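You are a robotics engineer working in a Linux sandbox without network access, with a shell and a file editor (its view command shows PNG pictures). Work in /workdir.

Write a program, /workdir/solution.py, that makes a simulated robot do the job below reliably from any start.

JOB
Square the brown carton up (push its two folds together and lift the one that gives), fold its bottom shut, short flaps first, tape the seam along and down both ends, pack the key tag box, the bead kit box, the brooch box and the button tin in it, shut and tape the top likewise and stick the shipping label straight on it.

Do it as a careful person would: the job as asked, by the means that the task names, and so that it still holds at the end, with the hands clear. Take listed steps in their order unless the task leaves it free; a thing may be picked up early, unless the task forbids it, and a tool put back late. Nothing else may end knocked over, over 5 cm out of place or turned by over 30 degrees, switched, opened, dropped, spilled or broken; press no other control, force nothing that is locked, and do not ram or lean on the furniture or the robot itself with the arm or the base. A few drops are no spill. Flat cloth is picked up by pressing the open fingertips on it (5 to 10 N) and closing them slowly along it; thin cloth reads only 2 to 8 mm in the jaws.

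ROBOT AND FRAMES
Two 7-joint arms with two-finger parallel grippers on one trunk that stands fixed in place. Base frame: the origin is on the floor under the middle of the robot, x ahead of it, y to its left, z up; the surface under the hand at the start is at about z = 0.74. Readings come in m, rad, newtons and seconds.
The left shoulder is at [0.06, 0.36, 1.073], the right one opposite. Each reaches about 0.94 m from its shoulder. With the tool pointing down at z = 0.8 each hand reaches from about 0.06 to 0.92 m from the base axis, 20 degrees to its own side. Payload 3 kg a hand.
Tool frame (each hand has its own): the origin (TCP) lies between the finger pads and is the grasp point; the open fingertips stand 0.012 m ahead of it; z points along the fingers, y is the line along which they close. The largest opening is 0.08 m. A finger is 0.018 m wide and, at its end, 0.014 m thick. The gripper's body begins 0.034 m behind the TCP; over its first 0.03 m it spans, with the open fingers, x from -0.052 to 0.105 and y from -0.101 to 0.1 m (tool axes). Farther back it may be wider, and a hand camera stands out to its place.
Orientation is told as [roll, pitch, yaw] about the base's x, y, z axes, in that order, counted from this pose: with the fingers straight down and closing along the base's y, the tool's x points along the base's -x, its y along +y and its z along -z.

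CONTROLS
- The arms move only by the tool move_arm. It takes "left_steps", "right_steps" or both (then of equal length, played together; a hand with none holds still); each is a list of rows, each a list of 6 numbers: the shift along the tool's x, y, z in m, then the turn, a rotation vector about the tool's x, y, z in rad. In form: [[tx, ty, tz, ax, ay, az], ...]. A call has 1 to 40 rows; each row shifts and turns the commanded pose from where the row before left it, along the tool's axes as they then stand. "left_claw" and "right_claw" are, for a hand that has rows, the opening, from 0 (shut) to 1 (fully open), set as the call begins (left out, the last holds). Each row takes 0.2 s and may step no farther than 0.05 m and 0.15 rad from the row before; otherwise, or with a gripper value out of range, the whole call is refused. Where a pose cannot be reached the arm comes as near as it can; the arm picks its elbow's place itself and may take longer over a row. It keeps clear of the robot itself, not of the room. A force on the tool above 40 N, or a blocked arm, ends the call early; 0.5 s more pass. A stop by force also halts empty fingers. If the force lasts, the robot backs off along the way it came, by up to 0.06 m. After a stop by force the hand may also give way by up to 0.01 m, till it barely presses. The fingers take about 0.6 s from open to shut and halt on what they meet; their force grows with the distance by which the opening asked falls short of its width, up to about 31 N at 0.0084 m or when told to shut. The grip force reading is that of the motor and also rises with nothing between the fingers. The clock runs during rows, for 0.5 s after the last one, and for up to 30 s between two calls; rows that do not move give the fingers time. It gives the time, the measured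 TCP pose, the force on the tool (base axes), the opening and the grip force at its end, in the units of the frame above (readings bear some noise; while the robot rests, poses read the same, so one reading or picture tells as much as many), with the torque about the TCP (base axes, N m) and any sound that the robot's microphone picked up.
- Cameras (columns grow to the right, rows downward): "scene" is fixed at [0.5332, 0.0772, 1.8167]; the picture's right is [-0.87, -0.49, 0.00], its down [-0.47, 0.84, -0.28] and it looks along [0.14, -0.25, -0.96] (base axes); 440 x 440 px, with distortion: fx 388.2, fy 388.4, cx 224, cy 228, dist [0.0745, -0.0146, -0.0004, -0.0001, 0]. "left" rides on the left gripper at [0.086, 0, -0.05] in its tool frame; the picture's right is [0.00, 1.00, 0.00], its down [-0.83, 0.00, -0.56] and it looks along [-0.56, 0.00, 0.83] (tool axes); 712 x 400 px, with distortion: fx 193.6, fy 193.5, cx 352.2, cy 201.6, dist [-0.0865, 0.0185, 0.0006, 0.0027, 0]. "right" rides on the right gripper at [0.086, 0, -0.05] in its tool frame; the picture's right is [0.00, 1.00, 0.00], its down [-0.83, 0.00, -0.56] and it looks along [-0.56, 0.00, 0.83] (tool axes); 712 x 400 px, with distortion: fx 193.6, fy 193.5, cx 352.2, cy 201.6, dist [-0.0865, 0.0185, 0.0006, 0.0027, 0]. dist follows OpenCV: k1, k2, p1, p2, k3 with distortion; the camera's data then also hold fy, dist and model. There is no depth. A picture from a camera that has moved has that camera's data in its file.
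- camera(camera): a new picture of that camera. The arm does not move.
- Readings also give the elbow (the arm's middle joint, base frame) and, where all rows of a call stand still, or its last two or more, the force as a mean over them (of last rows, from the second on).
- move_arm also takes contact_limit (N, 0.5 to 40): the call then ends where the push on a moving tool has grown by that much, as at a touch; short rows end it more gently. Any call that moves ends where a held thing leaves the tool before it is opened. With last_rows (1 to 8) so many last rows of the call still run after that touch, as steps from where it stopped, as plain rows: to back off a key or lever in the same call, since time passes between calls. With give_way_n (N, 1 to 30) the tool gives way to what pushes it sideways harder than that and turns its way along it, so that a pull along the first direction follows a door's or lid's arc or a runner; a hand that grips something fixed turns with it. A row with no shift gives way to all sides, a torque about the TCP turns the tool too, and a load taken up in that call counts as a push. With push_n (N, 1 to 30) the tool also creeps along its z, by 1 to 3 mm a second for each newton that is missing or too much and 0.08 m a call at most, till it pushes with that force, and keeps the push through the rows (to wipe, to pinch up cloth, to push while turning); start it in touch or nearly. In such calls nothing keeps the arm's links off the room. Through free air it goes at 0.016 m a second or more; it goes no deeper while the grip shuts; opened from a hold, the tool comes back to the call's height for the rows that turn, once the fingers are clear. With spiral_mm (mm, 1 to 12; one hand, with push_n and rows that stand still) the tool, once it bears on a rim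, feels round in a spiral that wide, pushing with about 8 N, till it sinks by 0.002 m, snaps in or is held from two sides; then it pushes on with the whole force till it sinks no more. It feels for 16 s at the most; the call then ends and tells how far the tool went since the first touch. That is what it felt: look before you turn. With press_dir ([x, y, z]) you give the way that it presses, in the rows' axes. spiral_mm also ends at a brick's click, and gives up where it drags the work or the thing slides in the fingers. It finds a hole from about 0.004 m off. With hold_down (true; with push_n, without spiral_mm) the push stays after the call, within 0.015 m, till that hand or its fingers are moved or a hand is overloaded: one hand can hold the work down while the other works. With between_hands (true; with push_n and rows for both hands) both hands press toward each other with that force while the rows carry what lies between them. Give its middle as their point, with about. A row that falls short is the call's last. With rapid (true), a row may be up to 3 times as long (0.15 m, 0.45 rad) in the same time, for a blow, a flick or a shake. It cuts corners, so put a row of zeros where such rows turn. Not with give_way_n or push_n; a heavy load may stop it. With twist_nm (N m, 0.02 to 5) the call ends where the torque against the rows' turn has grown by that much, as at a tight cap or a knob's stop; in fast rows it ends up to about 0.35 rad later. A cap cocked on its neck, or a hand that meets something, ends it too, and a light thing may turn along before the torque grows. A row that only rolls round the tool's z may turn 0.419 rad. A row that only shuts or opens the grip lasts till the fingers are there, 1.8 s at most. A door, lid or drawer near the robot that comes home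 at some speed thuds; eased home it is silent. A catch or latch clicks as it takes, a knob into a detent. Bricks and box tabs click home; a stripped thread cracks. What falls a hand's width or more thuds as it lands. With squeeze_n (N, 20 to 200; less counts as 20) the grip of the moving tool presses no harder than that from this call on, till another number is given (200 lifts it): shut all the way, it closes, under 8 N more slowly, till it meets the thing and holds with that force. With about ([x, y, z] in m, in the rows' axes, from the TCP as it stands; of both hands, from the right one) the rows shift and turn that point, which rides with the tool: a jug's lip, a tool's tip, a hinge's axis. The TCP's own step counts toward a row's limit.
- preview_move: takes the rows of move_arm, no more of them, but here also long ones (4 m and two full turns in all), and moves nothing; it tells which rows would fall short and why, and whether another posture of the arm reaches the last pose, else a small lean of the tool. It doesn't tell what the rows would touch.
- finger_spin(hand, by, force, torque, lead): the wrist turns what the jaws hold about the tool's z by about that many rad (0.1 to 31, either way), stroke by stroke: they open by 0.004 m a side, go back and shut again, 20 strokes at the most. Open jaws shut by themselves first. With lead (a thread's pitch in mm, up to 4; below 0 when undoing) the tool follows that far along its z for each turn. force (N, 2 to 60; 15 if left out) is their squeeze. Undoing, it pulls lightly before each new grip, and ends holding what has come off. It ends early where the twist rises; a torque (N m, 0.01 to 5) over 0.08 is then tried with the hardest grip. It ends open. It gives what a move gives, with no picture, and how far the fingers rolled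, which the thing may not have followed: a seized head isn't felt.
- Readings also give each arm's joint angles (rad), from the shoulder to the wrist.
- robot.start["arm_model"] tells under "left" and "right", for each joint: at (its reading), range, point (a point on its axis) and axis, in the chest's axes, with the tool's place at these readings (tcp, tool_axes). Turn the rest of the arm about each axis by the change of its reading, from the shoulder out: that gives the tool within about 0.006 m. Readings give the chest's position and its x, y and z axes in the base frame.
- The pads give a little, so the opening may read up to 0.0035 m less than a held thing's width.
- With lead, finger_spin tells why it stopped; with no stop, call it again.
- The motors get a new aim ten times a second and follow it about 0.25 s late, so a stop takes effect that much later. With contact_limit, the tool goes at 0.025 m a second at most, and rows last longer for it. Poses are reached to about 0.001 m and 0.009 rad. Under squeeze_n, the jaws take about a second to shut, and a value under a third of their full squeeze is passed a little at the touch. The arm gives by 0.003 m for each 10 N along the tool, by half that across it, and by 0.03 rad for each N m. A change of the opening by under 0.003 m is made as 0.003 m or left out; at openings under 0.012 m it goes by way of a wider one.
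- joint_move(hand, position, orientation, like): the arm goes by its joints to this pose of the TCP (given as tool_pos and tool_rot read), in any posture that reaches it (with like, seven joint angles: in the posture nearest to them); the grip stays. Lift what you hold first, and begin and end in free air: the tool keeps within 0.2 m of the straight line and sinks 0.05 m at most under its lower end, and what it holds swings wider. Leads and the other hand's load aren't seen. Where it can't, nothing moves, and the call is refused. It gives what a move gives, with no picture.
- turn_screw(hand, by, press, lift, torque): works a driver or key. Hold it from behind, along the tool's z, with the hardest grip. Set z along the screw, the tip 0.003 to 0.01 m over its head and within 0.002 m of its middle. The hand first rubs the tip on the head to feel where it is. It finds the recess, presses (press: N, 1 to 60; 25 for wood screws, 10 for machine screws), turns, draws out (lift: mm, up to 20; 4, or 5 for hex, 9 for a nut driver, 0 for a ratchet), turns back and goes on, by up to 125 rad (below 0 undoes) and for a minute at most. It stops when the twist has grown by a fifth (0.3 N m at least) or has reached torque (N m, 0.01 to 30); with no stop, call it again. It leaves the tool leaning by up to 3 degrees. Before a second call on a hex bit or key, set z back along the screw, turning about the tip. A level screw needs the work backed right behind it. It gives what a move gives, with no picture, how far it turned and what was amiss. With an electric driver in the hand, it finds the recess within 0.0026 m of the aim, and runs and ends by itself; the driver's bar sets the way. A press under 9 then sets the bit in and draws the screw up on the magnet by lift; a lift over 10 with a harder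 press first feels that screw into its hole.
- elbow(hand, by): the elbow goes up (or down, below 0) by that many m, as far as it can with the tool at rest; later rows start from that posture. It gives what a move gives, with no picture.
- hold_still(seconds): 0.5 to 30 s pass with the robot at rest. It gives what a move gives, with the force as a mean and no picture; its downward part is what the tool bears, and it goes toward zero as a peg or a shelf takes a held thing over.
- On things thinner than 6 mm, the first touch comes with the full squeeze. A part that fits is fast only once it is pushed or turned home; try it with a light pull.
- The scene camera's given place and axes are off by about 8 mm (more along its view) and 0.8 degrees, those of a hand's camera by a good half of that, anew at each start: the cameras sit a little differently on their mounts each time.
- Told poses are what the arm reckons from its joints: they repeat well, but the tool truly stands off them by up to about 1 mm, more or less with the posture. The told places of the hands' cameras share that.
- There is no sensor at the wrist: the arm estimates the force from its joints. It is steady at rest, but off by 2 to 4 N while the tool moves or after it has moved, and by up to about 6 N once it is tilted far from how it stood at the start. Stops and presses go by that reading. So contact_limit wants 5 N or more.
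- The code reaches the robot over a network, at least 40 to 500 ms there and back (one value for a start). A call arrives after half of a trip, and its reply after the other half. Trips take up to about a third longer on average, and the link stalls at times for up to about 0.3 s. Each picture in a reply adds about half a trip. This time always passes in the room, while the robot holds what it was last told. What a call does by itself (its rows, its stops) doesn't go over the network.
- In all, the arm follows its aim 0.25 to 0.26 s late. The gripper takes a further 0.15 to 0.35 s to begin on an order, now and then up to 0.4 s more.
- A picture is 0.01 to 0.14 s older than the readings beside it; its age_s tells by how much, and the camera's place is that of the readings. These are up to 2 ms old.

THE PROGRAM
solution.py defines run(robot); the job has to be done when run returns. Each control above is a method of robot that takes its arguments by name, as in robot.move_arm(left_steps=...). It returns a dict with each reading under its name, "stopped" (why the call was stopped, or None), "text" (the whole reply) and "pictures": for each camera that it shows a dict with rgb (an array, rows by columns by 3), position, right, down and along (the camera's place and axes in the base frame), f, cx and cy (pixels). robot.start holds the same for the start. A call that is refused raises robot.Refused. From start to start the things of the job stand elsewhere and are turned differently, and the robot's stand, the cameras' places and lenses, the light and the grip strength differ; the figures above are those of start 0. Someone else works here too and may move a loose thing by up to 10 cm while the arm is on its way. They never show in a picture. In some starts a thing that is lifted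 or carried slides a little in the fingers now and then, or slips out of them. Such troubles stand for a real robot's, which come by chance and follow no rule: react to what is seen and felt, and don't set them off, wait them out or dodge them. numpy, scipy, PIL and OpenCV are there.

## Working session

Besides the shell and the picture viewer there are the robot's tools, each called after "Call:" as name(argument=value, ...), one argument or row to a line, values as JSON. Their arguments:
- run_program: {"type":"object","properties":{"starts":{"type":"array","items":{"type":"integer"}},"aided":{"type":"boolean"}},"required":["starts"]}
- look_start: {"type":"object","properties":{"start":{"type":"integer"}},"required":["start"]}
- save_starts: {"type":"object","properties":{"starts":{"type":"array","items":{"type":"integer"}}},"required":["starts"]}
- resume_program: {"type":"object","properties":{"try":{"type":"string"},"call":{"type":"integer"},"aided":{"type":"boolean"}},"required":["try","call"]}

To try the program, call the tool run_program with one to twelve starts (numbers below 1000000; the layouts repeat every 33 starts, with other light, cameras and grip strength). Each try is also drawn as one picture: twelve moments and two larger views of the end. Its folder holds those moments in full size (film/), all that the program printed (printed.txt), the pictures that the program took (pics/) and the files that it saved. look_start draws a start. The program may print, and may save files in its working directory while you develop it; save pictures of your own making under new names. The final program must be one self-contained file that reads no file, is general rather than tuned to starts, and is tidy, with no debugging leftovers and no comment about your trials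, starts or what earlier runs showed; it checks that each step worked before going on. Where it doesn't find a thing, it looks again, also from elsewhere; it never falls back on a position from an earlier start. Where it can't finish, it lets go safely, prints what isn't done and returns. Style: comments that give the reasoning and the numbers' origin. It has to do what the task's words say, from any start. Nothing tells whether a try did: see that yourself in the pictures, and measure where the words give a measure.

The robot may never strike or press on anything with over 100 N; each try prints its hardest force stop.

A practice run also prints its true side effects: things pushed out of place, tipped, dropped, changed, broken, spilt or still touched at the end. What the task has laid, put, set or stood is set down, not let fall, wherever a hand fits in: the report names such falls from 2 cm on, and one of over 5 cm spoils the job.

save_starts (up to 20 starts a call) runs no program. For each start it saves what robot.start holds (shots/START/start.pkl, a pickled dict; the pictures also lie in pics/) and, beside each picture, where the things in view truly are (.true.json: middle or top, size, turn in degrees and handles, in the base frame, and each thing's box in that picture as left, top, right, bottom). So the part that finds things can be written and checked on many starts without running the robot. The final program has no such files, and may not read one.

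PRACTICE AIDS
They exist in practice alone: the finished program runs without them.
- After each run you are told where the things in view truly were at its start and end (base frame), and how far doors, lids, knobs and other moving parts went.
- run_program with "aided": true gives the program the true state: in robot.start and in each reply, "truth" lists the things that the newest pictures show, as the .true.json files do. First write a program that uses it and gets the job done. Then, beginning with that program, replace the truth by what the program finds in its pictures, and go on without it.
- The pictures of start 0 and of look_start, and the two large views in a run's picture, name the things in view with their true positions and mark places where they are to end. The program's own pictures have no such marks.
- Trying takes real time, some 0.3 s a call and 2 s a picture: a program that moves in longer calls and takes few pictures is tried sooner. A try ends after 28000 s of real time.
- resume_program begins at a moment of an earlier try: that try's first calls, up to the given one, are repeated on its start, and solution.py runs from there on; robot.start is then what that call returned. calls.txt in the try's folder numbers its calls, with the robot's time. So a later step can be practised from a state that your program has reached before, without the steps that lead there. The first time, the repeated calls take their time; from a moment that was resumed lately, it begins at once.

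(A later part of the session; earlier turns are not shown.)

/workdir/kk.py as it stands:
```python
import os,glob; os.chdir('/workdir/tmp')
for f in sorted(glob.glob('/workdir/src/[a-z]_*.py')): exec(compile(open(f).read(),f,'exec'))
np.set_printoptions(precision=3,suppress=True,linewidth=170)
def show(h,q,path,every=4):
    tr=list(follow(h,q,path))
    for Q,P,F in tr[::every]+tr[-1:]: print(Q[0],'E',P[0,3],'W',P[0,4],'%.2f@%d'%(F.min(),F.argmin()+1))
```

```bash
cd /workdir && sed -n 222,312p src/e_job.py
```

```text
            raise Trouble('the %s is out of reach' % name)

        self.goods[name] = self.approach(name, find, self.goods[name], plan, 0.08)
        tool = self.goods[name] @ chosen[-1]
        self.arms.move({'left': raised(tool, 0.03)}, opening={'left': width + 0.016}, step=0.02)
        self.arms.move({'left': tool}, step=0.008)
        self.arms.grip({'left': 0}, squeeze_n=20)
        if abs(self.arms.width('left') - width) > 0.006:
            raise Slipped('the %s is not in the hand' % name)
        self.arms.move({'left': raised(tool, 0.06)}, step=0.015)
        return chosen[-1]

    def fetch(self, name, choices, onward, deliver):
        """Picks one of the goods and has deliver(grasp) set it down. What slips out is looked for and taken anew."""
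        for _ in range(5):
            try:
                return deliver(self.pick(name, choices, onward))
            except Slipped:
                tool = self.arms.aim['left']
                self.arms.grip({'left': 2 * GOODS[name][1][1] + 0.016})
                self.arms.move({'left': raised(tool, 0.06)}, step=0.02)
                self.goods[name] = pose((*tool[:2, 3], self.goods[name][2, 3]), self.goods[name][:3, :3])
        raise Trouble('the %s does not stay in the hand' % name)

    def put_aside(self, name, needed):
        """Sets one of the goods down at the nearest free place outside the room that the work needs."""
        half, others = GOODS[name][1], self.others(name)
        around = np.array([(x, y, 0) for x in sweep(-0.045, 0.045, 0.015) for y in sweep(-0.045, 0.045, 0.015)])

        def drawback(place):
            good = level(*place, TABLE + half[2], 0)
            cell = tuple(np.round((place + (0, 0.07) - GRID[0, 0]) / CELL).astype(int))
            lack = (0.035 - clearance(needed, [(good, half)]), 0.015 - clearance(at(good, around), others),
                    0.012 - clearance(at(good @ grasp_pose(name, 0, 0, 0.012), hand_points(0.08)), others),
                    0.1 * (not self.table[cell]))
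            return 10 * np.maximum(lack, 0).sum() + np.linalg.norm(place - self.goods[name][:2, 3])
        place = min((vec(x, y) for x in sweep(self.front + 0.06, 0.78, 0.02) for y in sweep(0.1, 0.44, 0.02)), key=drawback)

        def goal(grasp):
            return min((level(*place, TABLE + half[2], yaw) for yaw in range(0, 360, 30 if name == 'button tin' else 180)),
                       key=lambda good: (good @ grasp)[0, 0])

        def deliver(grasp):
            # It is carried low, in case it slips, unless that takes it too near to the feeder.
            way = [raised(T, 0.06) for T in (self.goods[name], goal(grasp))]
            if min(clearance(np.vstack([block(T, 0, half), at(T @ grasp, hand_points(0.08))]), others)
                   for T in densify(way)) < 0.015:
                way = [raised(T, 0.05) for T in way]
            self.arms.move({'left': [T @ grasp for T in way] + [raised(goal(grasp) @ grasp, 0.02)]}, step=0.03)
            self.set_down(name, [raised(goal(grasp) @ grasp, -0.004)])
            self.arms.move({'left': raised(self.arms.aim['left'], 0.06)}, step=0.02)
            self.goods[name] = goal(grasp)
        self.fetch(name, None, lambda grasp: [raised(goal(grasp) @ grasp, 0.06), goal(grasp) @ grasp], deliver)

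    def set_down(self, name, path):
        self.arms.move({'left': path}, step=0.003, contact_limit=6)
        self.arms.grip({'left': 2 * GOODS[name][1][1] + 0.014})

    # ------------------------------------------------------------ the carton

    def square_up(self):
        def plan(flat):
            stages = [fold_poses(flat, angle, 0.003) for angle in range(0, 136, 5)]
            return {hand: [raised(fold_poses(flat, 0, -0.012)[hand], 0.1)] + together(stages)[hand][:count]
                    for hand, count in (('left', 22), ('right', 28))}
        flat = self.approach('flat carton', self.see_flat, self.flat, plan, 0.08)
        move, across = self.arms.move, flat[:3, 0]

        def lifted(press):
            poses = fold_poses(flat, 0, press)
            return {**poses, 'left': shifted(poses['left'], UP * 0.04 + across * 0.002)}

        def opened(angle, rise=0.):
            return fold_poses(flat, angle, np.interp(angle, (14, 35), (0.009, 0.004)), rise)

        def right_alone(angles, press, down):
            return {'right': [fold_poses(flat, angle, press, down=down)['right'] for angle in angles]}

        move({hand: raised(T, 0.03) for hand, T in fold_poses(flat, 0, -0.012).items()},
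             opening={hand: 0.04 for hand in HANDS}, step=0.02)
        move(fold_poses(flat, 0, -0.012), step=0.012)
        move(fold_poses(flat, 0, 0.007), step=0.004)
        # Lifting the left fold by 0.04 m while the folds are pushed together makes the tube spring open.
        move(lifted(0.007), step=0.006)
        # The arms give way, so 0.012 m on each side are about 25 N. Near its dead centre the tube needs time.
        move(lifted(0.012), step=0.001, dwell=12)
        move(together([opened(14, 10), opened(18, 5), opened(22)]), step=0.004)
        move(together([opened(angle) for angle in range(25, 71, 5)]), step=0.01, spin=3)
        move(together([fold_poses(flat, angle, 0.006, down=0.003) for angle in range(75, 106, 5)]), step=0.006)
        # The creases spring back, so the right hand goes on alone to 137 degrees; then the tube rests square.
        move(right_alone([105], 0.006, 0.005), step=0.003)
```

```bash
cd /workdir && cat src/c_poses.py; cat col.py
```

```text
# ---------------------------------------------------------------- the things, and how the hands meet them
# The flat carton's frame lies on the table under its middle: x runs from the fold that gives when it
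# is lifted to the other fold, y toward the top flaps. The box's frame lies in its middle: x runs
# along the seam toward the right hand, z toward the flaps that are up. Sizes are the things' own.

LEN, WID, HGT, FLAP, CARD = 0.22, 0.15, 0.101, 0.075, 0.0035
END, SIDE, TOP = LEN / 2 + CARD, WID / 2 + CARD, HGT / 2 + CARD     # outer faces, from the box's middle
ON_FLAPS, ON_BOTTOM = TABLE + FLAP + HGT / 2, TABLE + 0.052         # heights of the standing box's middle
FLAPS = {'right': (1, 0), 'left': (-1, 0), 'far': (0, 1), 'near': (0, -1)}      # outward, in the box's frame
WORK_YAW, TAPE_YAW = -87, -53           # headings of the seam at which the arms have most freedom
# Each of the goods has its colour and its half sizes; the fingers close along its y.
GOODS = {'bead kit box': ('purple', vec(0.0425, 0.024, 0.017)), 'brooch box': ('pink', vec(0.025, 0.03, 0.016)),
         'key tag box': ('green', vec(0.045, 0.0225, 0.014)), 'button tin': ('yellow', vec(0.0255, 0.0255, 0.014))}
LABEL, LABEL_HEIGHT = vec(0.057, 0.038), TABLE + 0.075      # its half sizes, and where it lies on the feeder
SPIN_RANGE, DRAG_RANGE = (-124, -30), (-105, -45)      # headings that the line between the hands may have
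TIP = vec(-0.009, 0, 0.012)             # the fingertips' edge on the side away from the camera
FINGERTIP = vec(0, 0, 0.012)
OUTWARD = {'left': -1, 'right': 1}      # each hand's side, along the carton's x


def together(stages):
    """Turns a list of poses for both hands into a path for each hand."""
    return {hand: [stage[hand] for stage in stages] for hand in stages[0]}


def rolled(frame, angle):
    return frame @ pose(rotation=turn((1, 0, 0), angle))


def leaning(lean, camera):
    """The fingers down and by `lean` toward the level direction `camera`, on which side the camera is."""
    return axes(vec(*camera, 0) * sind(lean) - UP * cosd(lean), vec(*camera, 0) * cosd(lean) + UP * sind(lean))


def drag_pose(hand, frame, reach, height):
    """Shut fingertips `height` over the flat carton, `reach` to their side of the frame."""
    end = OUTWARD[hand]
    return frame @ placed((end * reach, 0, 2 * CARD + height), leaning(0, (end, 0)), FINGERTIP)


def fold_poses(flat, angle, press, rise=0., down=0.):
    """The hands on the two folds when the tube is open by `angle` and its lower wall rises by `rise`
    toward the left. They press `press` into the folds, and the right hand `down` along its wall."""
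    span = LEN + 0.002
    foot = vec(span / 2 - WID / 2 * cosd(min(angle, 90)), 0, CARD)      # keeps the tube's middle in place
    wall = vec(cosd(angle - rise), 0, sind(angle - rise))
    left_fold = foot + span * vec(-cosd(rise), 0, sind(rise))
    right_fold = foot + (WID - down) * wall
    # The left hand leans back before the rising wall, but keeps its camera higher than the goods. In the
    # end the wall lies against the hand's body, 0.043 m beside and 0.057 m behind the fingertips.
    back = np.clip(angle - 50, 0, 20)
    height = 0.018 * sind(back) + np.interp(angle, (45, 70), (0, 0.012))
    slope = cosd(angle) / sind(angle) if angle > 45 else 1.
    body = (height + 0.043 * sind(back) + 0.057 * cosd(back)) * slope - 0.043 * cosd(back) + 0.057 * sind(back)
    left = left_fold + vec(press - CARD * sind(angle) + min(height * slope, body), 0, height - CARD)
    # The right hand leans over the tube and hooks its fingers round the fold, to push it down as well.
    over = np.interp(angle, (35, 75), (0, 44))
    lap = np.interp(angle, (40, 70), (CARD, 0.009))
    right = right_fold + vec(CARD * sind(angle) - press, 0, 0.6 * CARD * sind(over))
    return {'left': flat @ placed(left, leaning(-back, (-1, 0)), TIP),
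            'right': flat @ placed(right, leaning(over, (1, 0)), TIP - (0, 0, lap))}


def clamp_pose(hand, box, along, press, near):
    """A hand with its open fingertips end-on against its end wall, `along` from the middle toward the box's z,
    where its camera is. Set across the wall's width, the four fingertips also hold the tube square. They
    slip if they lean much, so the wrist is only 10 degrees higher and `near` degrees nearer to the robot."""
    end, camera = OUTWARD[hand], box[:3, 2]
    lean = camera @ (10 * UP + near * np.cross(box[:3, 0], UP))
    # At 0.04 m from the middle, the hand's body clears the table while the box lies on its side.
    point = at(box, (end * (END - press + 0.009 * abs(sind(lean))), 0.04, along))
    return placed(point, axes(-end * cosd(lean) * box[:3, 0] - sind(lean) * camera, camera), FINGERTIP)


def roll_paths(hand, box, goal, along):
    """A hand's ways of clamping the box, taking it up, round its seam by a quarter turn and down to `goal`."""
    high = TABLE + np.hypot(SIDE, HGT / 2 + FLAP) + 0.025
    first, last = raised(box, high - box[2, 3]), raised(goal, high - goal[2, 3])
    way = [box] + [blend(first, last, share) for share in sweep(0, 1, 1 / 9)] + [goal]
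    return [[clamp_pose(hand, box, along, -0.025, near)] + [clamp_pose(hand, T, along, 0.006, near) for T in way]
            + [clamp_pose(hand, goal, along, -0.02, near)] for near in (-8, 0, 8)]


def on_flap(flap, angle, radius):
    """The point of the box that lies `radius` from a flap's crease when that is folded in by `angle`."""
    outward = vec(*FLAPS[flap], 0)
    crease = outward * (END - CARD / 2, SIDE - CARD / 2, 0) + UP * HGT / 2
    return crease + radius * (UP * cosd(angle) - outward * sind(angle))


def flap_pose(box, flap, angle, radius=FLAP + 0.0005, beside=0.):
    """The right hand's fingertips on the outside of a flap that is folded by `angle`: `radius` from its crease
    and then `beside` outward. They press down by 0.003 m, which is 8 N and keeps the light box in place."""
    outward = vec(*FLAPS[flap], 0)
    face = outward * cosd(angle) + UP * sind(angle)
    point = on_flap(flap, angle, radius) + face * CARD / 2 + outward * beside - UP * 0.003
    if outward[0]:
        # Leaning so, the hand with its camera fits between the upright long flaps down to 0.02 m under the rim.
        return box @ placed(point + (0, 0.013, -CARD), leaning(24, (0, 1)), TIP)
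    # A lean lifts the camera over the far flap, which is folded first.
    return box @ placed(point, leaning(15 if flap == 'near' else 0, (0, 1)), FINGERTIP)


def brace_pose(box, height):
    """The right hand's open fingertips `height` over the edge of the upright far flap."""
    return box @ placed(on_flap('far', 0, FLAP + height) + (0.04, 0, 0), leaning(0, (0, 1)), FINGERTIP)


def opening_pose(box, angle):
    """The left hand's fingertips as they draw the near flap outward to `angle` (below 0): first by its edge,
    pressing on it, and farther round with their own edge on its inner face."""
    radius = np.interp(angle, (-115, -85, -50, 0), (0.068, 0.07, FLAP - 0.002, FLAP + 0.0005))
    lift = 0.009 * max(0., -cosd(angle) / sind(-angle)) if angle < -90 else 0.
    return box @ placed(on_flap('near', angle, radius) + (-0.02, 0, lift - 0.003), leaning(0, (0, -1)), FINGERTIP)


def raising_pose(box, angle, radius=0.06):
    """The left hand's fingertips outside the near flap, leaning so that they can get under it."""
    return box @ placed(on_flap('near', angle, radius) + (0.017, 0, 0), turn(UP, -20) @ leaning(-30, (0, -1)), FINGERTIP)


def spin_pose(hand, frame, reach):
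    """A hand with its open fingers against the wall that lies `reach` to its side of the frame. Only their
    flat sides grip, so the right hand stands upright; the left one leans out, to leave the wrists room."""
    end = OUTWARD[hand]
    lean, roll, depth = (2, 8, 0.022) if hand == 'right' else (-25, 20, 0.03)
    return frame @ placed((end * reach, 0, TOP - depth), turn((1, 0, 0), roll) @ leaning(lean, (end, 0)), TIP)


def hold_pose(box, height):
    """The left hand with one finger on each long flap, leaning away from where the gun comes."""
    return box @ placed((-0.09, 0, TOP + height), leaning(45, (1, 0)), TIP)


# The gun's frame lies in its middle: x from the handle to the roller, z up while it lies on the table.
# It is taken next to the roll, where the roller has the least leverage on the grip.
GUN_GRIP = pose((-0.04, -0.0165, 0), leaning(28, (1, 0)))
ROLLER, ROLLER_RADIUS, GUN_MIDDLE = vec(0.141, -0.05, 0), 0.012, 0.029
ROLL, ROLL_RADIUS = vec(0.038, 0.007, 0), 0.055


def gun_pose(box, x, z, lean):
    """The gun with its roller's rim x beyond the box's end and z over its top, and its handle `lean` ahead."""
    rotation = axes((0, -1, 0), (sind(lean), 0, -cosd(lean)))
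    return box @ placed((END + ROLLER_RADIUS + x, 0, TOP + ROLLER_RADIUS + z), rotation, ROLLER)


def tape_way(box):
    """The gun's way: down beside the end wall, up it, round the corner without touching it, along the seam
    to beyond its middle, and up till the tape parts. The leans keep the roll off the box and the table."""
    return [gun_pose(box, *stage) for stage in (
        (0.04, 0.07, -56), (0.012, -0.064, -56), (0.006, -0.012, -56), (0, 0.01, -35), (-0.024, 0.008, -10),
        (-0.14, 0, -10), (-0.095, 0.11, -20))]


def packing_pose(box, y, height):
    """Where one of the goods lies across the box, with its middle at that y and that height over the table."""
    return box @ level(0, y, TABLE + height - box[2, 3], 90)


def pinch_pose(frame, x, z, pitch, side):
    """Shut fingertips at x and z of a label's frame (x runs toward the end that isn't held), pointing down by
    `pitch`, one finger over the other, with the camera to that `side`."""
    return frame @ placed((x, 0, z), axes((cosd(pitch), 0, -sind(pitch)), (0, side, 0)), FINGERTIP)


def rub_pose(frame, x, z):
    """The right hand's open fingertips across a label that lies at that frame."""
    return frame @ placed((x, 0, z), leaning(0, (1, 0)), FINGERTIP)



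def grasp_pose(name, spin, offset, depth, lean=0., tilt=0.):
    """The left hand on one of the goods, in its frame: `offset` from its middle toward the camera, with the
    fingertips `depth` under its top."""
    rotation = turn((1, 0, 0), tilt) @ leaning(lean, (-1, 0))
    return level(0, 0, 0, spin) @ pose((-offset, 0, GOODS[name][1][2] + FINGERTIP[2] - depth), rotation)


def view_pose(target, azimuth, distance=0.42, lean=20):
    """A hand whose camera looks at the target from that far, toward `azimuth`. The target is 12 degrees over
    the picture's middle, where the fingers don't hide it."""
    ahead = vec(cosd(azimuth), sind(azimuth), 0)
    eye = target - distance * (ahead * sind(lean + 22) - UP * cosd(lean + 22))
    return placed(eye, leaning(-lean, -ahead[:2]), (0.086, 0, -0.05))


def hand_points(opening):
    """Points on the outside of fingers, body, camera and wrist, in the tool's frame."""
    fingers = [(x, side * (opening / 2 + y), z) for x in (-0.01, 0.01) for side in (-1, 1)
               for y, z in ((0, 0.012), (0.014, 0.012), (0.02, -0.01), (0.026, -0.03))]
    body = [(x, y, z) for x, z in ((-0.032, -0.034), (0.032, -0.034), (-0.032, -0.1), (0.032, -0.1))
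            for y in sweep(-0.1, 0.1, 0.025)]
    camera = [(x, y, z) for x, z in ((-0.052, -0.045), (0.065, -0.056), (0.101, -0.056), (0.11, -0.075))
              for y in (-0.025, 0, 0.025)]
    wrist = [(0.05 * cosd(a), 0.05 * sind(a), z) for a in range(0, 360, 45) for z in (-0.13, -0.19, -0.25)]
    return np.array(fingers + body + camera + wrist)


def clearance(points, things):
    """How far the points keep from things that are given as boxes, by their frames and half sizes."""
    return min(np.min((np.abs(at(inv(frame), points)) - half).max(-1)) for frame, half in things)


def work_points():
    """Points of hands, carton and tape roll where they come near the table, for work at the origin."""
    flat, upright, low = (level(0, 0, z, WORK_YAW) for z in (TABLE, ON_FLAPS, ON_BOTTOM))
    lying = rolled(raised(flat, SIDE), 90)
    tools = [T for angle in (0, 45, 90) for T in fold_poses(flat, angle, -0.012).values()]
    for hand in HANDS:
        tools += [clamp_pose(hand, box, along, press, 0) for press in (-0.025, 0.006) for box, along in
                  ((lying, 0.035), (lying, -0.02), (rolled(upright, 180), -0.02), (low, 0.035))]
        tools += [spin_pose(hand, level(0, 0, ON_BOTTOM, yaw), END + 0.025) for yaw in sweep(*SPIN_RANGE, 15)]
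    return np.vstack([at(T, hand_points(0.04)) for T in tools] + [flat_points(flat)]
                     + [drum(flat, 0, np.hypot(END, SIDE) + 0.01, 0.001)]
                     + [drum(gun, ROLL, ROLL_RADIUS, 0.03) for gun in tape_way(level(0, 0, ON_BOTTOM, TAPE_YAW))[:2]])


def flat_points(flat):
    return at(flat, [(x, y, 0.005) for x in sweep(-0.187, 0.187, 0.04) for y in sweep(-0.126, 0.126, 0.04)])
exec(open('/workdir/kk.py').read())
HS=np.array([(0,y,-0.064,0.035) for y in (-0.07,-0.035,0,0.035,0.07)]+[(0.08,0,-0.075,0.03),(-0.02,0,-0.07,0.035),(0,0.03,-0.02,0.02),(0,-0.03,-0.02,0.02)])
def balls(hand,Q):
    """n x m x 4 spheres"""
    R,p,P,D=chain(hand,Q); out=[]
    def seg(a,b,r,n):
        for s in np.linspace(0,1,n): out.append(np.c_[a+(b-a)*s,np.full(len(a),r)])
    seg(P[:,0],P[:,2],0.065,5); seg(P[:,3],P[:,3],0.075,1)
    fz=D[:,4]*MIRROR[hand][4]
    seg(P[:,4]-fz*0.33,P[:,4],0.062,7)
    w=p-R[:,:,2]*0.207
    seg(w-R[:,:,2]*0.04,w+R[:,:,2]*0.09,0.05,4)
    for s in HS: out.append(np.c_[p+R@s[:3],np.full(len(p),s[3])])
    return np.stack(out,1)
GS=np.array([(a,-0.0165,0,0.018) for a in (-0.14,-0.11,-0.08,-0.05)]+[(0.038+0.03*cosd(t),0.007+0.03*sind(t),0,0.032) for t in range(0,360,60)]+[(0.125,-0.04,0,0.03)])
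def gunballs(Ts,G):
    return np.array([np.c_[at(T@inv(G),GS[:,:3]),GS[:,3]] for T in Ts])
def gap(A,B):
    d=np.linalg.norm(A[...,:,None,:3]-B[...,None,:,:3],axis=-1)-A[...,:,None,3]-B[...,None,:,3]
    return d.min((-1,-2))
def track(h,q,path): return np.array([Q[0] for Q,_,_ in follow(h,q,path)]),densify(path)
def half_pass(B,G,l0=-54,l1=-20,l2=-5,lc=-64,xe=-0.045,depth=0.055):
    g=lambda x,z,l:gun_pose(B,x,z,l,G)
    return [g(END+RR+0.04,TOP+0.08,l0),g(END+RR+0.02,TOP-depth,l0),g(END+RR,TOP-depth,l0),g(END+RR,TOP,l0)]+[g(END+RR*cosd(a),TOP+RR*sind(a),l0+(l1-l0)*a/90) for a in (30,60,90)]+[g(END-0.04,TOP+RR,l2),g(xe,TOP+RR,l2),g(xe,TOP+RR,lc),g(xe+0.03,TOP+0.08,lc)]
def hold_both(B,x,z,lean=40,yaw=-20):
    R=turn(UP,yaw)@axes(vec(sind(lean),0,-cosd(lean)),(0,0,1))
    return B@placed(vec(x,0,TOP+z),R,(-0.009,0,0.012))
```

```bash
cd /workdir && cat src/d_eyes.py
```

```text
# ---------------------------------------------------------------- seeing
# A colour is told by its tint: the logarithms of red over green and of blue over green, less the table's.
# That takes out shade and the camera's colour cast. The tints below were measured on the things.

TINTS = {'table': (0, 0), 'white': (0.125, -0.13), 'brown': (0.34, -0.445), 'green': (-0.15, -0.23),
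         'purple': (0.29, 0.23), 'pink': (0.45, 0.01), 'yellow': (0.23, -0.545), 'red': (1.13, -0.23),
         'orange': (0.58, -1.12)}
CELL = 0.005
GRID = np.stack(np.meshgrid(np.arange(0.3, 1.1, CELL), np.arange(-0.85, 0.6, CELL), indexing='ij'), -1)
PADS = vec(0, 0.0325, 0.1018)           # the middle between the open fingers' pads in a rightly set camera's frame
CUBE = np.array([(x, y, z) for x in (-1, 1) for y in (-1, 1) for z in (-1, 1)])


def block(frame, middle, half):
    return at(frame, middle + CUBE * half)


def drum(frame, middle, radius, half):
    return at(frame, [middle + vec(radius * cosd(a), radius * sind(a), z) for a in range(0, 360, 15)
                      for z in (-half, half)])


def carton_shape(box, skew=0., upper=(0, 0, 0, 0), lower=(0, 0, 0, 0)):
    """The walls and flaps, with the end walls turned by `skew` and the flaps folded in by those angles."""
    panels, across = [], vec(sind(skew), cosd(skew), 0)
    for (x, y), *folds in zip(FLAPS.values(), upper, lower):
        middle = vec(x * (END - CARD / 2), 0, 0) + y * (SIDE - CARD / 2) * across
        along, half = (across, SIDE) if x else (vec(1, 0, 0), END)
        outward = np.cross(along, UP) * (x or -y)
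        panels.append(block(box @ pose(middle, axes(UP, along)), 0, (half, CARD / 2, HGT / 2)))
        for fold, up in zip(folds, (UP, -UP)):
            flap = pose(middle + up * HGT / 2, axes(up * cosd(fold) - outward * sind(fold), along))
            panels.append(block(box @ flap, UP * FLAP / 2, (half - CARD, CARD / 2, FLAP / 2)))
    return panels


def flat_shape(flat):
    """The walls, and the flaps, which are a little narrower. It rests 2 degrees open, which lifts the right fold."""
    fold, crease, gap = (LEN + WID) / 2, (LEN - WID) / 2, WID * sind(2)
    return [at(flat, [(x, y, z) for y in (-half, half) for x, z in (
        (-fold - beyond, 0), (-fold - beyond, 2 * CARD), (-crease, 2 * CARD + gap), (fold + beyond, 2 * CARD + gap),
        (fold + beyond, gap), (crease, 0))]) for beyond, half in ((0.002, HGT / 2), (-0.001, HGT / 2 + FLAP))]


def gun_shape(gun):
    return [block(gun, vec(-0.0865, -0.0165, 0), (0.0665, 0.011, 0.014)),
            drum(gun, ROLL, ROLL_RADIUS, 0.025)]


class View:
    """A picture from a hand's camera."""

    def __init__(self, hand, picture, mounts, table=None):
        self.hand, self.mounts, self.found = hand, mounts, {}
        self.told = pose(picture['position'], axes(picture['along'], picture['right']))
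        self.focal, self.middle = vec(picture['f'], picture['fy']), vec(picture['cx'], picture['cy'])
        self.lens = picture['dist']
        logs = np.log(cv2.GaussianBlur(np.asarray(picture['rgb'], np.float32), (0, 0), 0.7) + 4)
        colours = np.dstack([logs[..., 0] - logs[..., 1], logs[..., 2] - logs[..., 1], logs.mean(2)])
        if table is None:
            # The table is the bluest of what fills much of the middle of the work area.
            seen = self.read(colours, self.pixels(np.insert(GRID[52:110, 50:250], 2, TABLE, 2))).reshape(-1, 3)
            seen = seen[np.isfinite(seen[:, 0])]
            table = np.median(seen[seen[:, 1] - seen[:, 0] > np.median(seen[:, 1] - seen[:, 0])], 0)
        self.table, self.tint, self.light = table, (colours - table)[..., :2], np.exp(colours[..., 2] - table[2])

    def bearings(self, points, mounts=None):
        """Where the points lie on a plane 1 m before the camera."""
        mount = (mounts or self.mounts)[self.hand]
        local = at(inv(self.told @ placed(PADS + mount[:3], Rotation.from_rotvec(mount[3:]).as_matrix(), PADS)), points)
        return local[..., :2] / np.maximum(local[..., 2:], 1e-3)

    def pixels(self, points, mounts=None):
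        x, y = np.moveaxis(self.bearings(points, mounts), -1, 0)
        k1, k2, p1, p2, k3 = self.lens
        r2 = x * x + y * y
        gain = 1 + r2 * (k1 + r2 * (k2 + r2 * k3))
        return self.middle + self.focal * np.stack([x * gain + 2 * p1 * x * y + p2 * (r2 + 2 * x * x),
                                                    y * gain + 2 * p2 * x * y + p1 * (r2 + 2 * y * y)], -1)

    @staticmethod
    def read(image, pixels):
        """The image's values at a table of pixels; not a number outside it."""
        return cv2.remap(np.asarray(image, np.float32), np.clip(pixels, -9, 9999).astype(np.float32), None,
                         cv2.INTER_LINEAR, borderValue=(np.nan,) * 4)

    def shows(self, colour):
        """Where the picture is nearer to that colour than to any other."""
        if not self.found:
            nearest = np.argmin([((self.tint - tint) ** 2).sum(2) for tint in TINTS.values()], 0)
            self.found = {name: nearest == i for i, name in enumerate(TINTS)}
            # Black has any tint. It is told from shade by being less than half as bright as things near it.
            self.found['black'] = self.light < 0.42 * ndimage.maximum_filter(self.light, 41)
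        return self.found[colour]

    def toward(self, *colours):
        """How far each pixel lies on the way from the table's colour to one of those."""
        return np.max([self.tint @ vec(*TINTS[name]) / np.sum(np.square(TINTS[name])) for name in colours], 0)

    def outline(self, solids):
        """Points on the outline of convex solids, as weights of their corners, and the outward directions."""
        corners, first = np.vstack(solids), np.cumsum([0] + [len(solid) for solid in solids])
        plane = self.bearings(corners) * self.focal
        hulls = [n + cv2.convexHull(plane[n:m].astype(np.float32), returnPoints=False)[:, 0]
                 for n, m in zip(first, first[1:])]
        begin, end = np.concatenate(hulls), np.concatenate([np.roll(hull, -1) for hull in hulls])
        lengths = np.linalg.norm(plane[end] - plane[begin], axis=1) + 1e-9
        outward = (plane[end] - plane[begin])[:, ::-1] * (1, -1) / lengths[:, None]
        counts = np.minimum(np.round(lengths / 4), 60).astype(int)
        edge = np.repeat(np.arange(len(begin)), counts)
        share = ((np.arange(len(edge)) - np.repeat(np.cumsum(counts) - counts, counts) + 0.5) / counts[edge])[:, None]
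        ends = np.eye(len(corners))[begin[edge]], np.eye(len(corners))[end[edge]]
        weights = (1 - share) * ends[0] + share * ends[1]
        # A point is on the outline if the place 1.5 pixels outside it lies in no solid.
        beyond = (self.bearings(weights @ corners) * self.focal + 1.5 * outward[edge]) @ outward.T
        beyond -= (plane[begin] * outward).sum(1)
        free = (np.maximum.reduceat(beyond, np.cumsum([0] + [len(hull) for hull in hulls[:-1]]), 1) > 0).all(1)
        way = self.pixels((weights + 0.01 * (ends[1] - ends[0])) @ corners) - self.pixels(weights @ corners)
        return weights[free], (way[:, ::-1] * (1, -1) / np.linalg.norm(way + 1e-12, axis=1)[:, None])[free]

    def edges(self, solids, evidence, reach):
        """Seeks the edge, where `evidence` falls from 1 to 0, within `reach` steps of each outline point. A step
        is a pixel, or 0.002 m where that is more. Gives the points' weights, their outward steps, by how many
        of those the edges lie out, and how many were sought."""
        weights, outward = self.outline(solids)
        if not len(weights):
            return weights, outward, np.zeros(0), 0
        points, steps = weights @ np.vstack(solids), np.arange(-reach - 3, reach + 4)
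        zoom = np.maximum(1, 0.002 * self.focal[0] / np.linalg.norm(points - self.told[:3, 3], axis=1))[:, None]
        profile = self.read(evidence, self.pixels(points)[:, None] + (outward * zoom)[:, None] * steps[:, None])
        stretch = np.lib.stride_tricks.sliding_window_view(profile, 6, 1)
        inner, here, after, outer = stretch[..., :3].max(2), stretch[..., 2], stretch[..., 3], stretch[..., 3:].min(2)
        half = (inner + outer) / 2
        crossing = (inner > 0.65) & (here >= half) & (after < half) & (outer < 0.3 * np.maximum(inner, 1))
        offsets = np.where(crossing, steps[2:-3] + (here - half) / np.where(crossing, here - after, 1), np.inf)
        offsets = offsets[np.arange(len(offsets)), np.abs(offsets).argmin(1)]
        hit = np.isfinite(offsets)
        return weights[hit], (outward / zoom)[hit], offsets[hit], np.isfinite(profile[:, reach + 3]).sum()


def fit(views, evidence, shape, guess, doubt, reaches=(16, 10, 6, 4, 3, 2), calibrate=False):
    """Changes the numbers `guess`, each uncertain by its `doubt`, till the outline of shape(numbers) lies on the
    edges in the views. Gives the numbers and the share of the outline that lies within a pixel of an edge.
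    One more number is fitted, the fringe that blur adds to an outline, and on demand the cameras' mounts."""
    mounts, count = views[0].mounts, len(guess)
    if calibrate:
        guess, doubt = np.r_[(guess, *mounts.values())], np.r_[doubt, np.tile(np.repeat((0.0002, 0.006), 3), 2)]
    guess, doubt = np.r_[guess, 0], np.r_[doubt, 0.2]
    numbers, support = guess, 0.

    def mounted(trial):
        return dict(zip(HANDS, trial[count:-1].reshape(2, 6))) if calibrate else mounts

    def outwardness(trial):
        corners = np.vstack(shape(trial[:count]))
        return trial[-1] + np.concatenate([(view.pixels(weights @ corners, mounted(trial)) * outward).sum(1)
                                           for view, (weights, outward, _, _) in zip(views, found)])

    for reach in reaches:
        solids = shape(numbers[:count])
        found = [view.edges(solids, image, reach) for view, image in zip(views, evidence)]
        offsets, before = np.concatenate([edges[2] for edges in found]) - numbers[-1], outwardness(numbers)
        if len(offsets) < 8:
            return numbers[:count], 0.
        slopes = np.column_stack([(outwardness(numbers + step) - before) * 100 for step in np.diag(doubt / 100)])
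        change = np.zeros(len(numbers))
        for _ in range(6):
            # Edges far off the outline belong to something else, and weigh little.
            weighted = slopes.T / (1 + ((offsets - slopes @ change) / (reach / 4)) ** 2)
            change = np.linalg.solve(weighted @ slopes + np.eye(len(numbers)),
                                     weighted @ offsets - (numbers - guess) / doubt)
        numbers = numbers + change * doubt
        mounts.update(mounted(numbers))
        support = np.sum(np.abs(offsets - slopes @ change) < 1) / sum(edges[3] for edges in found)
    return numbers[:count], support


def best_fit(views, evidence, shape, guesses, doubt):
    tried = [fit(views, evidence, shape, guess, doubt, (16, 8, 4, 2)) for guess in guesses]
    return fit(views, evidence, shape, max(tried, key=lambda result: result[1])[0], doubt, (4, 3, 2))


def share_of(views, colours, height):
    """For each place of GRID at that height, the share of the views that show one of the colours there."""
    layers = []
    for view in views:
        pixels = view.pixels(np.insert(GRID, 2, height, 2))
        aside, down = np.moveaxis((pixels - view.middle) / view.focal, -1, 0)
        hidden = (down > 0.28) & (np.abs(aside) > 0.28) | (down > 0.8)      # by the open fingers, by the hand
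        hidden |= np.linalg.norm(GRID - view.told[:2, 3], axis=2) > 0.65     # too far off to tell
        layers.append(np.where(hidden, np.nan, view.read(np.any([view.shows(name) for name in colours], 0), pixels)))
    return np.nansum(layers, 0) / np.maximum(np.isfinite(layers).sum(0), 1)


def camera_shift(views):
    """How far the camera of these views sits off its told place. What is dark in all of them is the pads of the
    open fingers, 0.08 m apart; their inner and upper edges give the middle between them."""
    light, view, corners = np.max([view.light for view in views], 0), views[0], []
    for side in (-1, 1):
        left, top = (view.middle + (88 * side - 42, 35)).astype(int)
        window = light[top:top + 100, left:left + 85]
        rows, columns = np.nonzero(largest(ndimage.binary_opening(window < 1.45 * np.percentile(window, 6), iterations=2)))
        corners.append((left + side * (side * columns).min(), top + rows.min()))
    rays = cv2.undistortPoints(((corners - view.middle) / view.focal)[:, None], np.eye(3), np.array(view.lens))[:, 0]
    shift = PADS - 0.08 / (rays[1, 0] - rays[0, 0]) * np.r_[rays.mean(0), 1]
    return shift if np.linalg.norm(shift) < 0.018 and abs(rays[1, 1] - rays[0, 1]) < 0.02 else np.zeros(3)


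def largest(mask):
    parts = ndimage.label(mask)[0]
    return parts == np.bincount(parts[mask], minlength=2)[1:].argmax() + 1


def find_table(views):
    """The places of GRID on the table."""
    bare = largest(ndimage.binary_opening(share_of(views, ['table'], TABLE) > 0.45, iterations=3))
    hull = cv2.convexHull(np.argwhere(bare)[:, ::-1].astype(np.int32))
    return cv2.fillConvexPoly(np.zeros(bare.shape, np.uint8), hull, 1) > 0


def find_leaflet(views, table):
    """The room that the leaflet takes, as a box, if there is one. All views agree on white along its foot."""
    white = (share_of(views, ['white'], TABLE) > 0.75) & ndimage.binary_erosion(table, iterations=4)
    foot = GRID[ndimage.binary_opening(white, np.ones((2, 20)))]        # longer than any label on the goods
    if not len(foot):
        return []
    low, high = foot.min(0), foot.max(0)
    frame = pose((low[0], (low[1] + high[1]) / 2, TABLE), turn((0, 1, 0), 15))      # it leans back
    return [(frame @ pose((0.15, 0, 0.2)), (0.15, (high[1] - low[1]) / 2, 0.25))]


def patches(views, colour, height, size):
    return ndimage.gaussian_filter(share_of(views, [colour], height), 0.4 * size / CELL)


def peaks(score, region):
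    """The two or three places that score best in the region or up to 0.04 m outside it."""
    tops = (score == ndimage.maximum_filter(score, 15)) & ndimage.binary_dilation(region, iterations=8)
    best = np.argsort(-score[tops])[:3]
    return [place for place, value in zip(GRID[tops][best], score[tops][best]) if value >= 0.2 * score[tops].max()]


def located(views, evidence, shape, height, guesses, least, calibrate=False):
    """The level pose at that height in which a rigid shape fits the views, or None if it has less support than
    `least`. Many views agree less well than one, but they don't agree by chance either, so less is asked of them."""
    def placed_shape(numbers):
        return shape(level(*numbers[:2], height, numbers[2]))
    if not guesses:
        return None
    numbers, support = best_fit(views, evidence, placed_shape, guesses, (0.03, 0.03, 20))
    if calibrate and support > 0.1:
        numbers, support = fit(views, evidence, placed_shape, numbers, (0.03, 0.03, 20), calibrate=True)
    return level(*numbers[:2], height, numbers[2]) if support >= least / len(views) ** 0.25 else None


def find_flat(views, table, calibrate=False):
    evidence = [view.toward('brown') for view in views]
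    places = peaks(patches(views, 'brown', TABLE + 0.01, 0.25), table)[:1]
    flat = located(views, evidence, flat_shape, TABLE,
                   [(*place, yaw) for place in places for yaw in range(-180, 0, 15)], 0.15)
    if flat is None:
        return None

    # The dark slits between the upper flaps lie a short wall's width from the fold that gives.
    def slit_light(frame):
        points = at(frame, [[((WID - LEN) / 2 + x, y, 0.012) for x in sweep(-0.008, 0.008, 0.001)]
                            for y in (-0.11, -0.09, -0.07, 0.07, 0.09, 0.11)])
        lines = np.vstack([view.read(view.light, view.pixels(points)) for view in views])
        return np.nanmean(lines.min(1) / lines.max(1))
    flat = min((flat, flat @ level(0, 0, 0, 180)), key=slit_light)
    return located(views, evidence, flat_shape, TABLE, [(*flat[:2, 3], heading(flat[:3, 0]))], 0.3, calibrate)


def find_good(views, table, name):
    colour, half = GOODS[name]
    places = peaks(patches(views, colour, TABLE + 1.6 * half[2], 2 * half[0]), table)
    if name == 'button tin':
        # The tin's side mirrors the table; only the yellow paper on its lid stands out.
        return located(views, [view.toward(colour) for view in views],
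                       lambda tin: [drum(tin, UP * half[2], 0.0235, 0.0003)], TABLE + half[2],
                       [(*place, 0) for place in places], 0.6)
    return located(views, [np.linalg.norm(view.tint, axis=2) / 0.24 for view in views],
                   lambda good: [block(good, 0, half)], TABLE + half[2],
                   [(*place, yaw) for place in places for yaw in range(-90, 90, 20)], 0.6)


def find_gun(views, table):
    rolls = peaks(patches(views, 'orange', TABLE + 0.04, 0.11) * patches(views, 'red', TABLE + 0.055, 0.07), table)
    guesses = [(*(roll - (turn(UP, yaw) @ ROLL)[:2]), yaw) for roll in rolls[:1] for yaw in range(-180, 180, 15)]
    return located(views, [1.3 * view.toward('red', 'orange') for view in views], gun_shape, TABLE + GUN_MIDDLE,
                   guesses, 0.42)


def find_label(views, table):
    """The label on its feeder, with x running away from the robot: the feeder holds the near end out."""
    blank, dark = patches(views, 'white', LABEL_HEIGHT, 0.05), patches(views, 'black', LABEL_HEIGHT, 0.11)
    places = peaks(blank ** 3 * dark ** 1.5, table)
    # Closing the print up leaves a blank sheet, and the feeder has a third of the paper's brightness.
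    sheets = [ndimage.grey_closing(view.light, 3) for view in views]
    evidence = [(sheet / ndimage.maximum_filter(sheet, 15) - 0.33) / 0.67 for sheet in sheets]
    return located(views, evidence, lambda frame: [block(frame, 0, (*LABEL, 0.0002))], LABEL_HEIGHT,
                   [(*place, yaw) for place in places for yaw in range(-75, 90, 15)], 0.5)


def find_carton(views, frame_of, guess, upper, lower):
    """The squared-up carton near the level pose `guess`; frame_of(level pose, skew) gives the box's frame.
    Gives the level pose, the skew and the upper flaps' angles, or None."""
    def shape(numbers):
        return carton_shape(frame_of(level(*numbers[:2], guess[2, 3], numbers[2]), numbers[3]), numbers[3],
                            numbers[4:], lower)
    evidence, doubt = [view.toward('brown') for view in views], (0.03, 0.03, 15, 8, 5, 5, 5, 5)
    first = np.r_[guess[:2, 3], heading(guess[:3, 0]), 0, upper]
    numbers, support = fit(views, evidence, shape, first, doubt)
    if support < 0.4:
        shifts = [(x, y, 0, 0, 0, 0, 0, 0) for x in sweep(-0.1, 0.1, 0.05) for y in sweep(-0.1, 0.1, 0.05)]
        numbers, support = best_fit(views, evidence, shape, first + np.array(shifts), doubt)
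    return (level(*numbers[:2], guess[2, 3], numbers[2]), numbers[3], numbers[4:]) if support >= 0.3 else None
```

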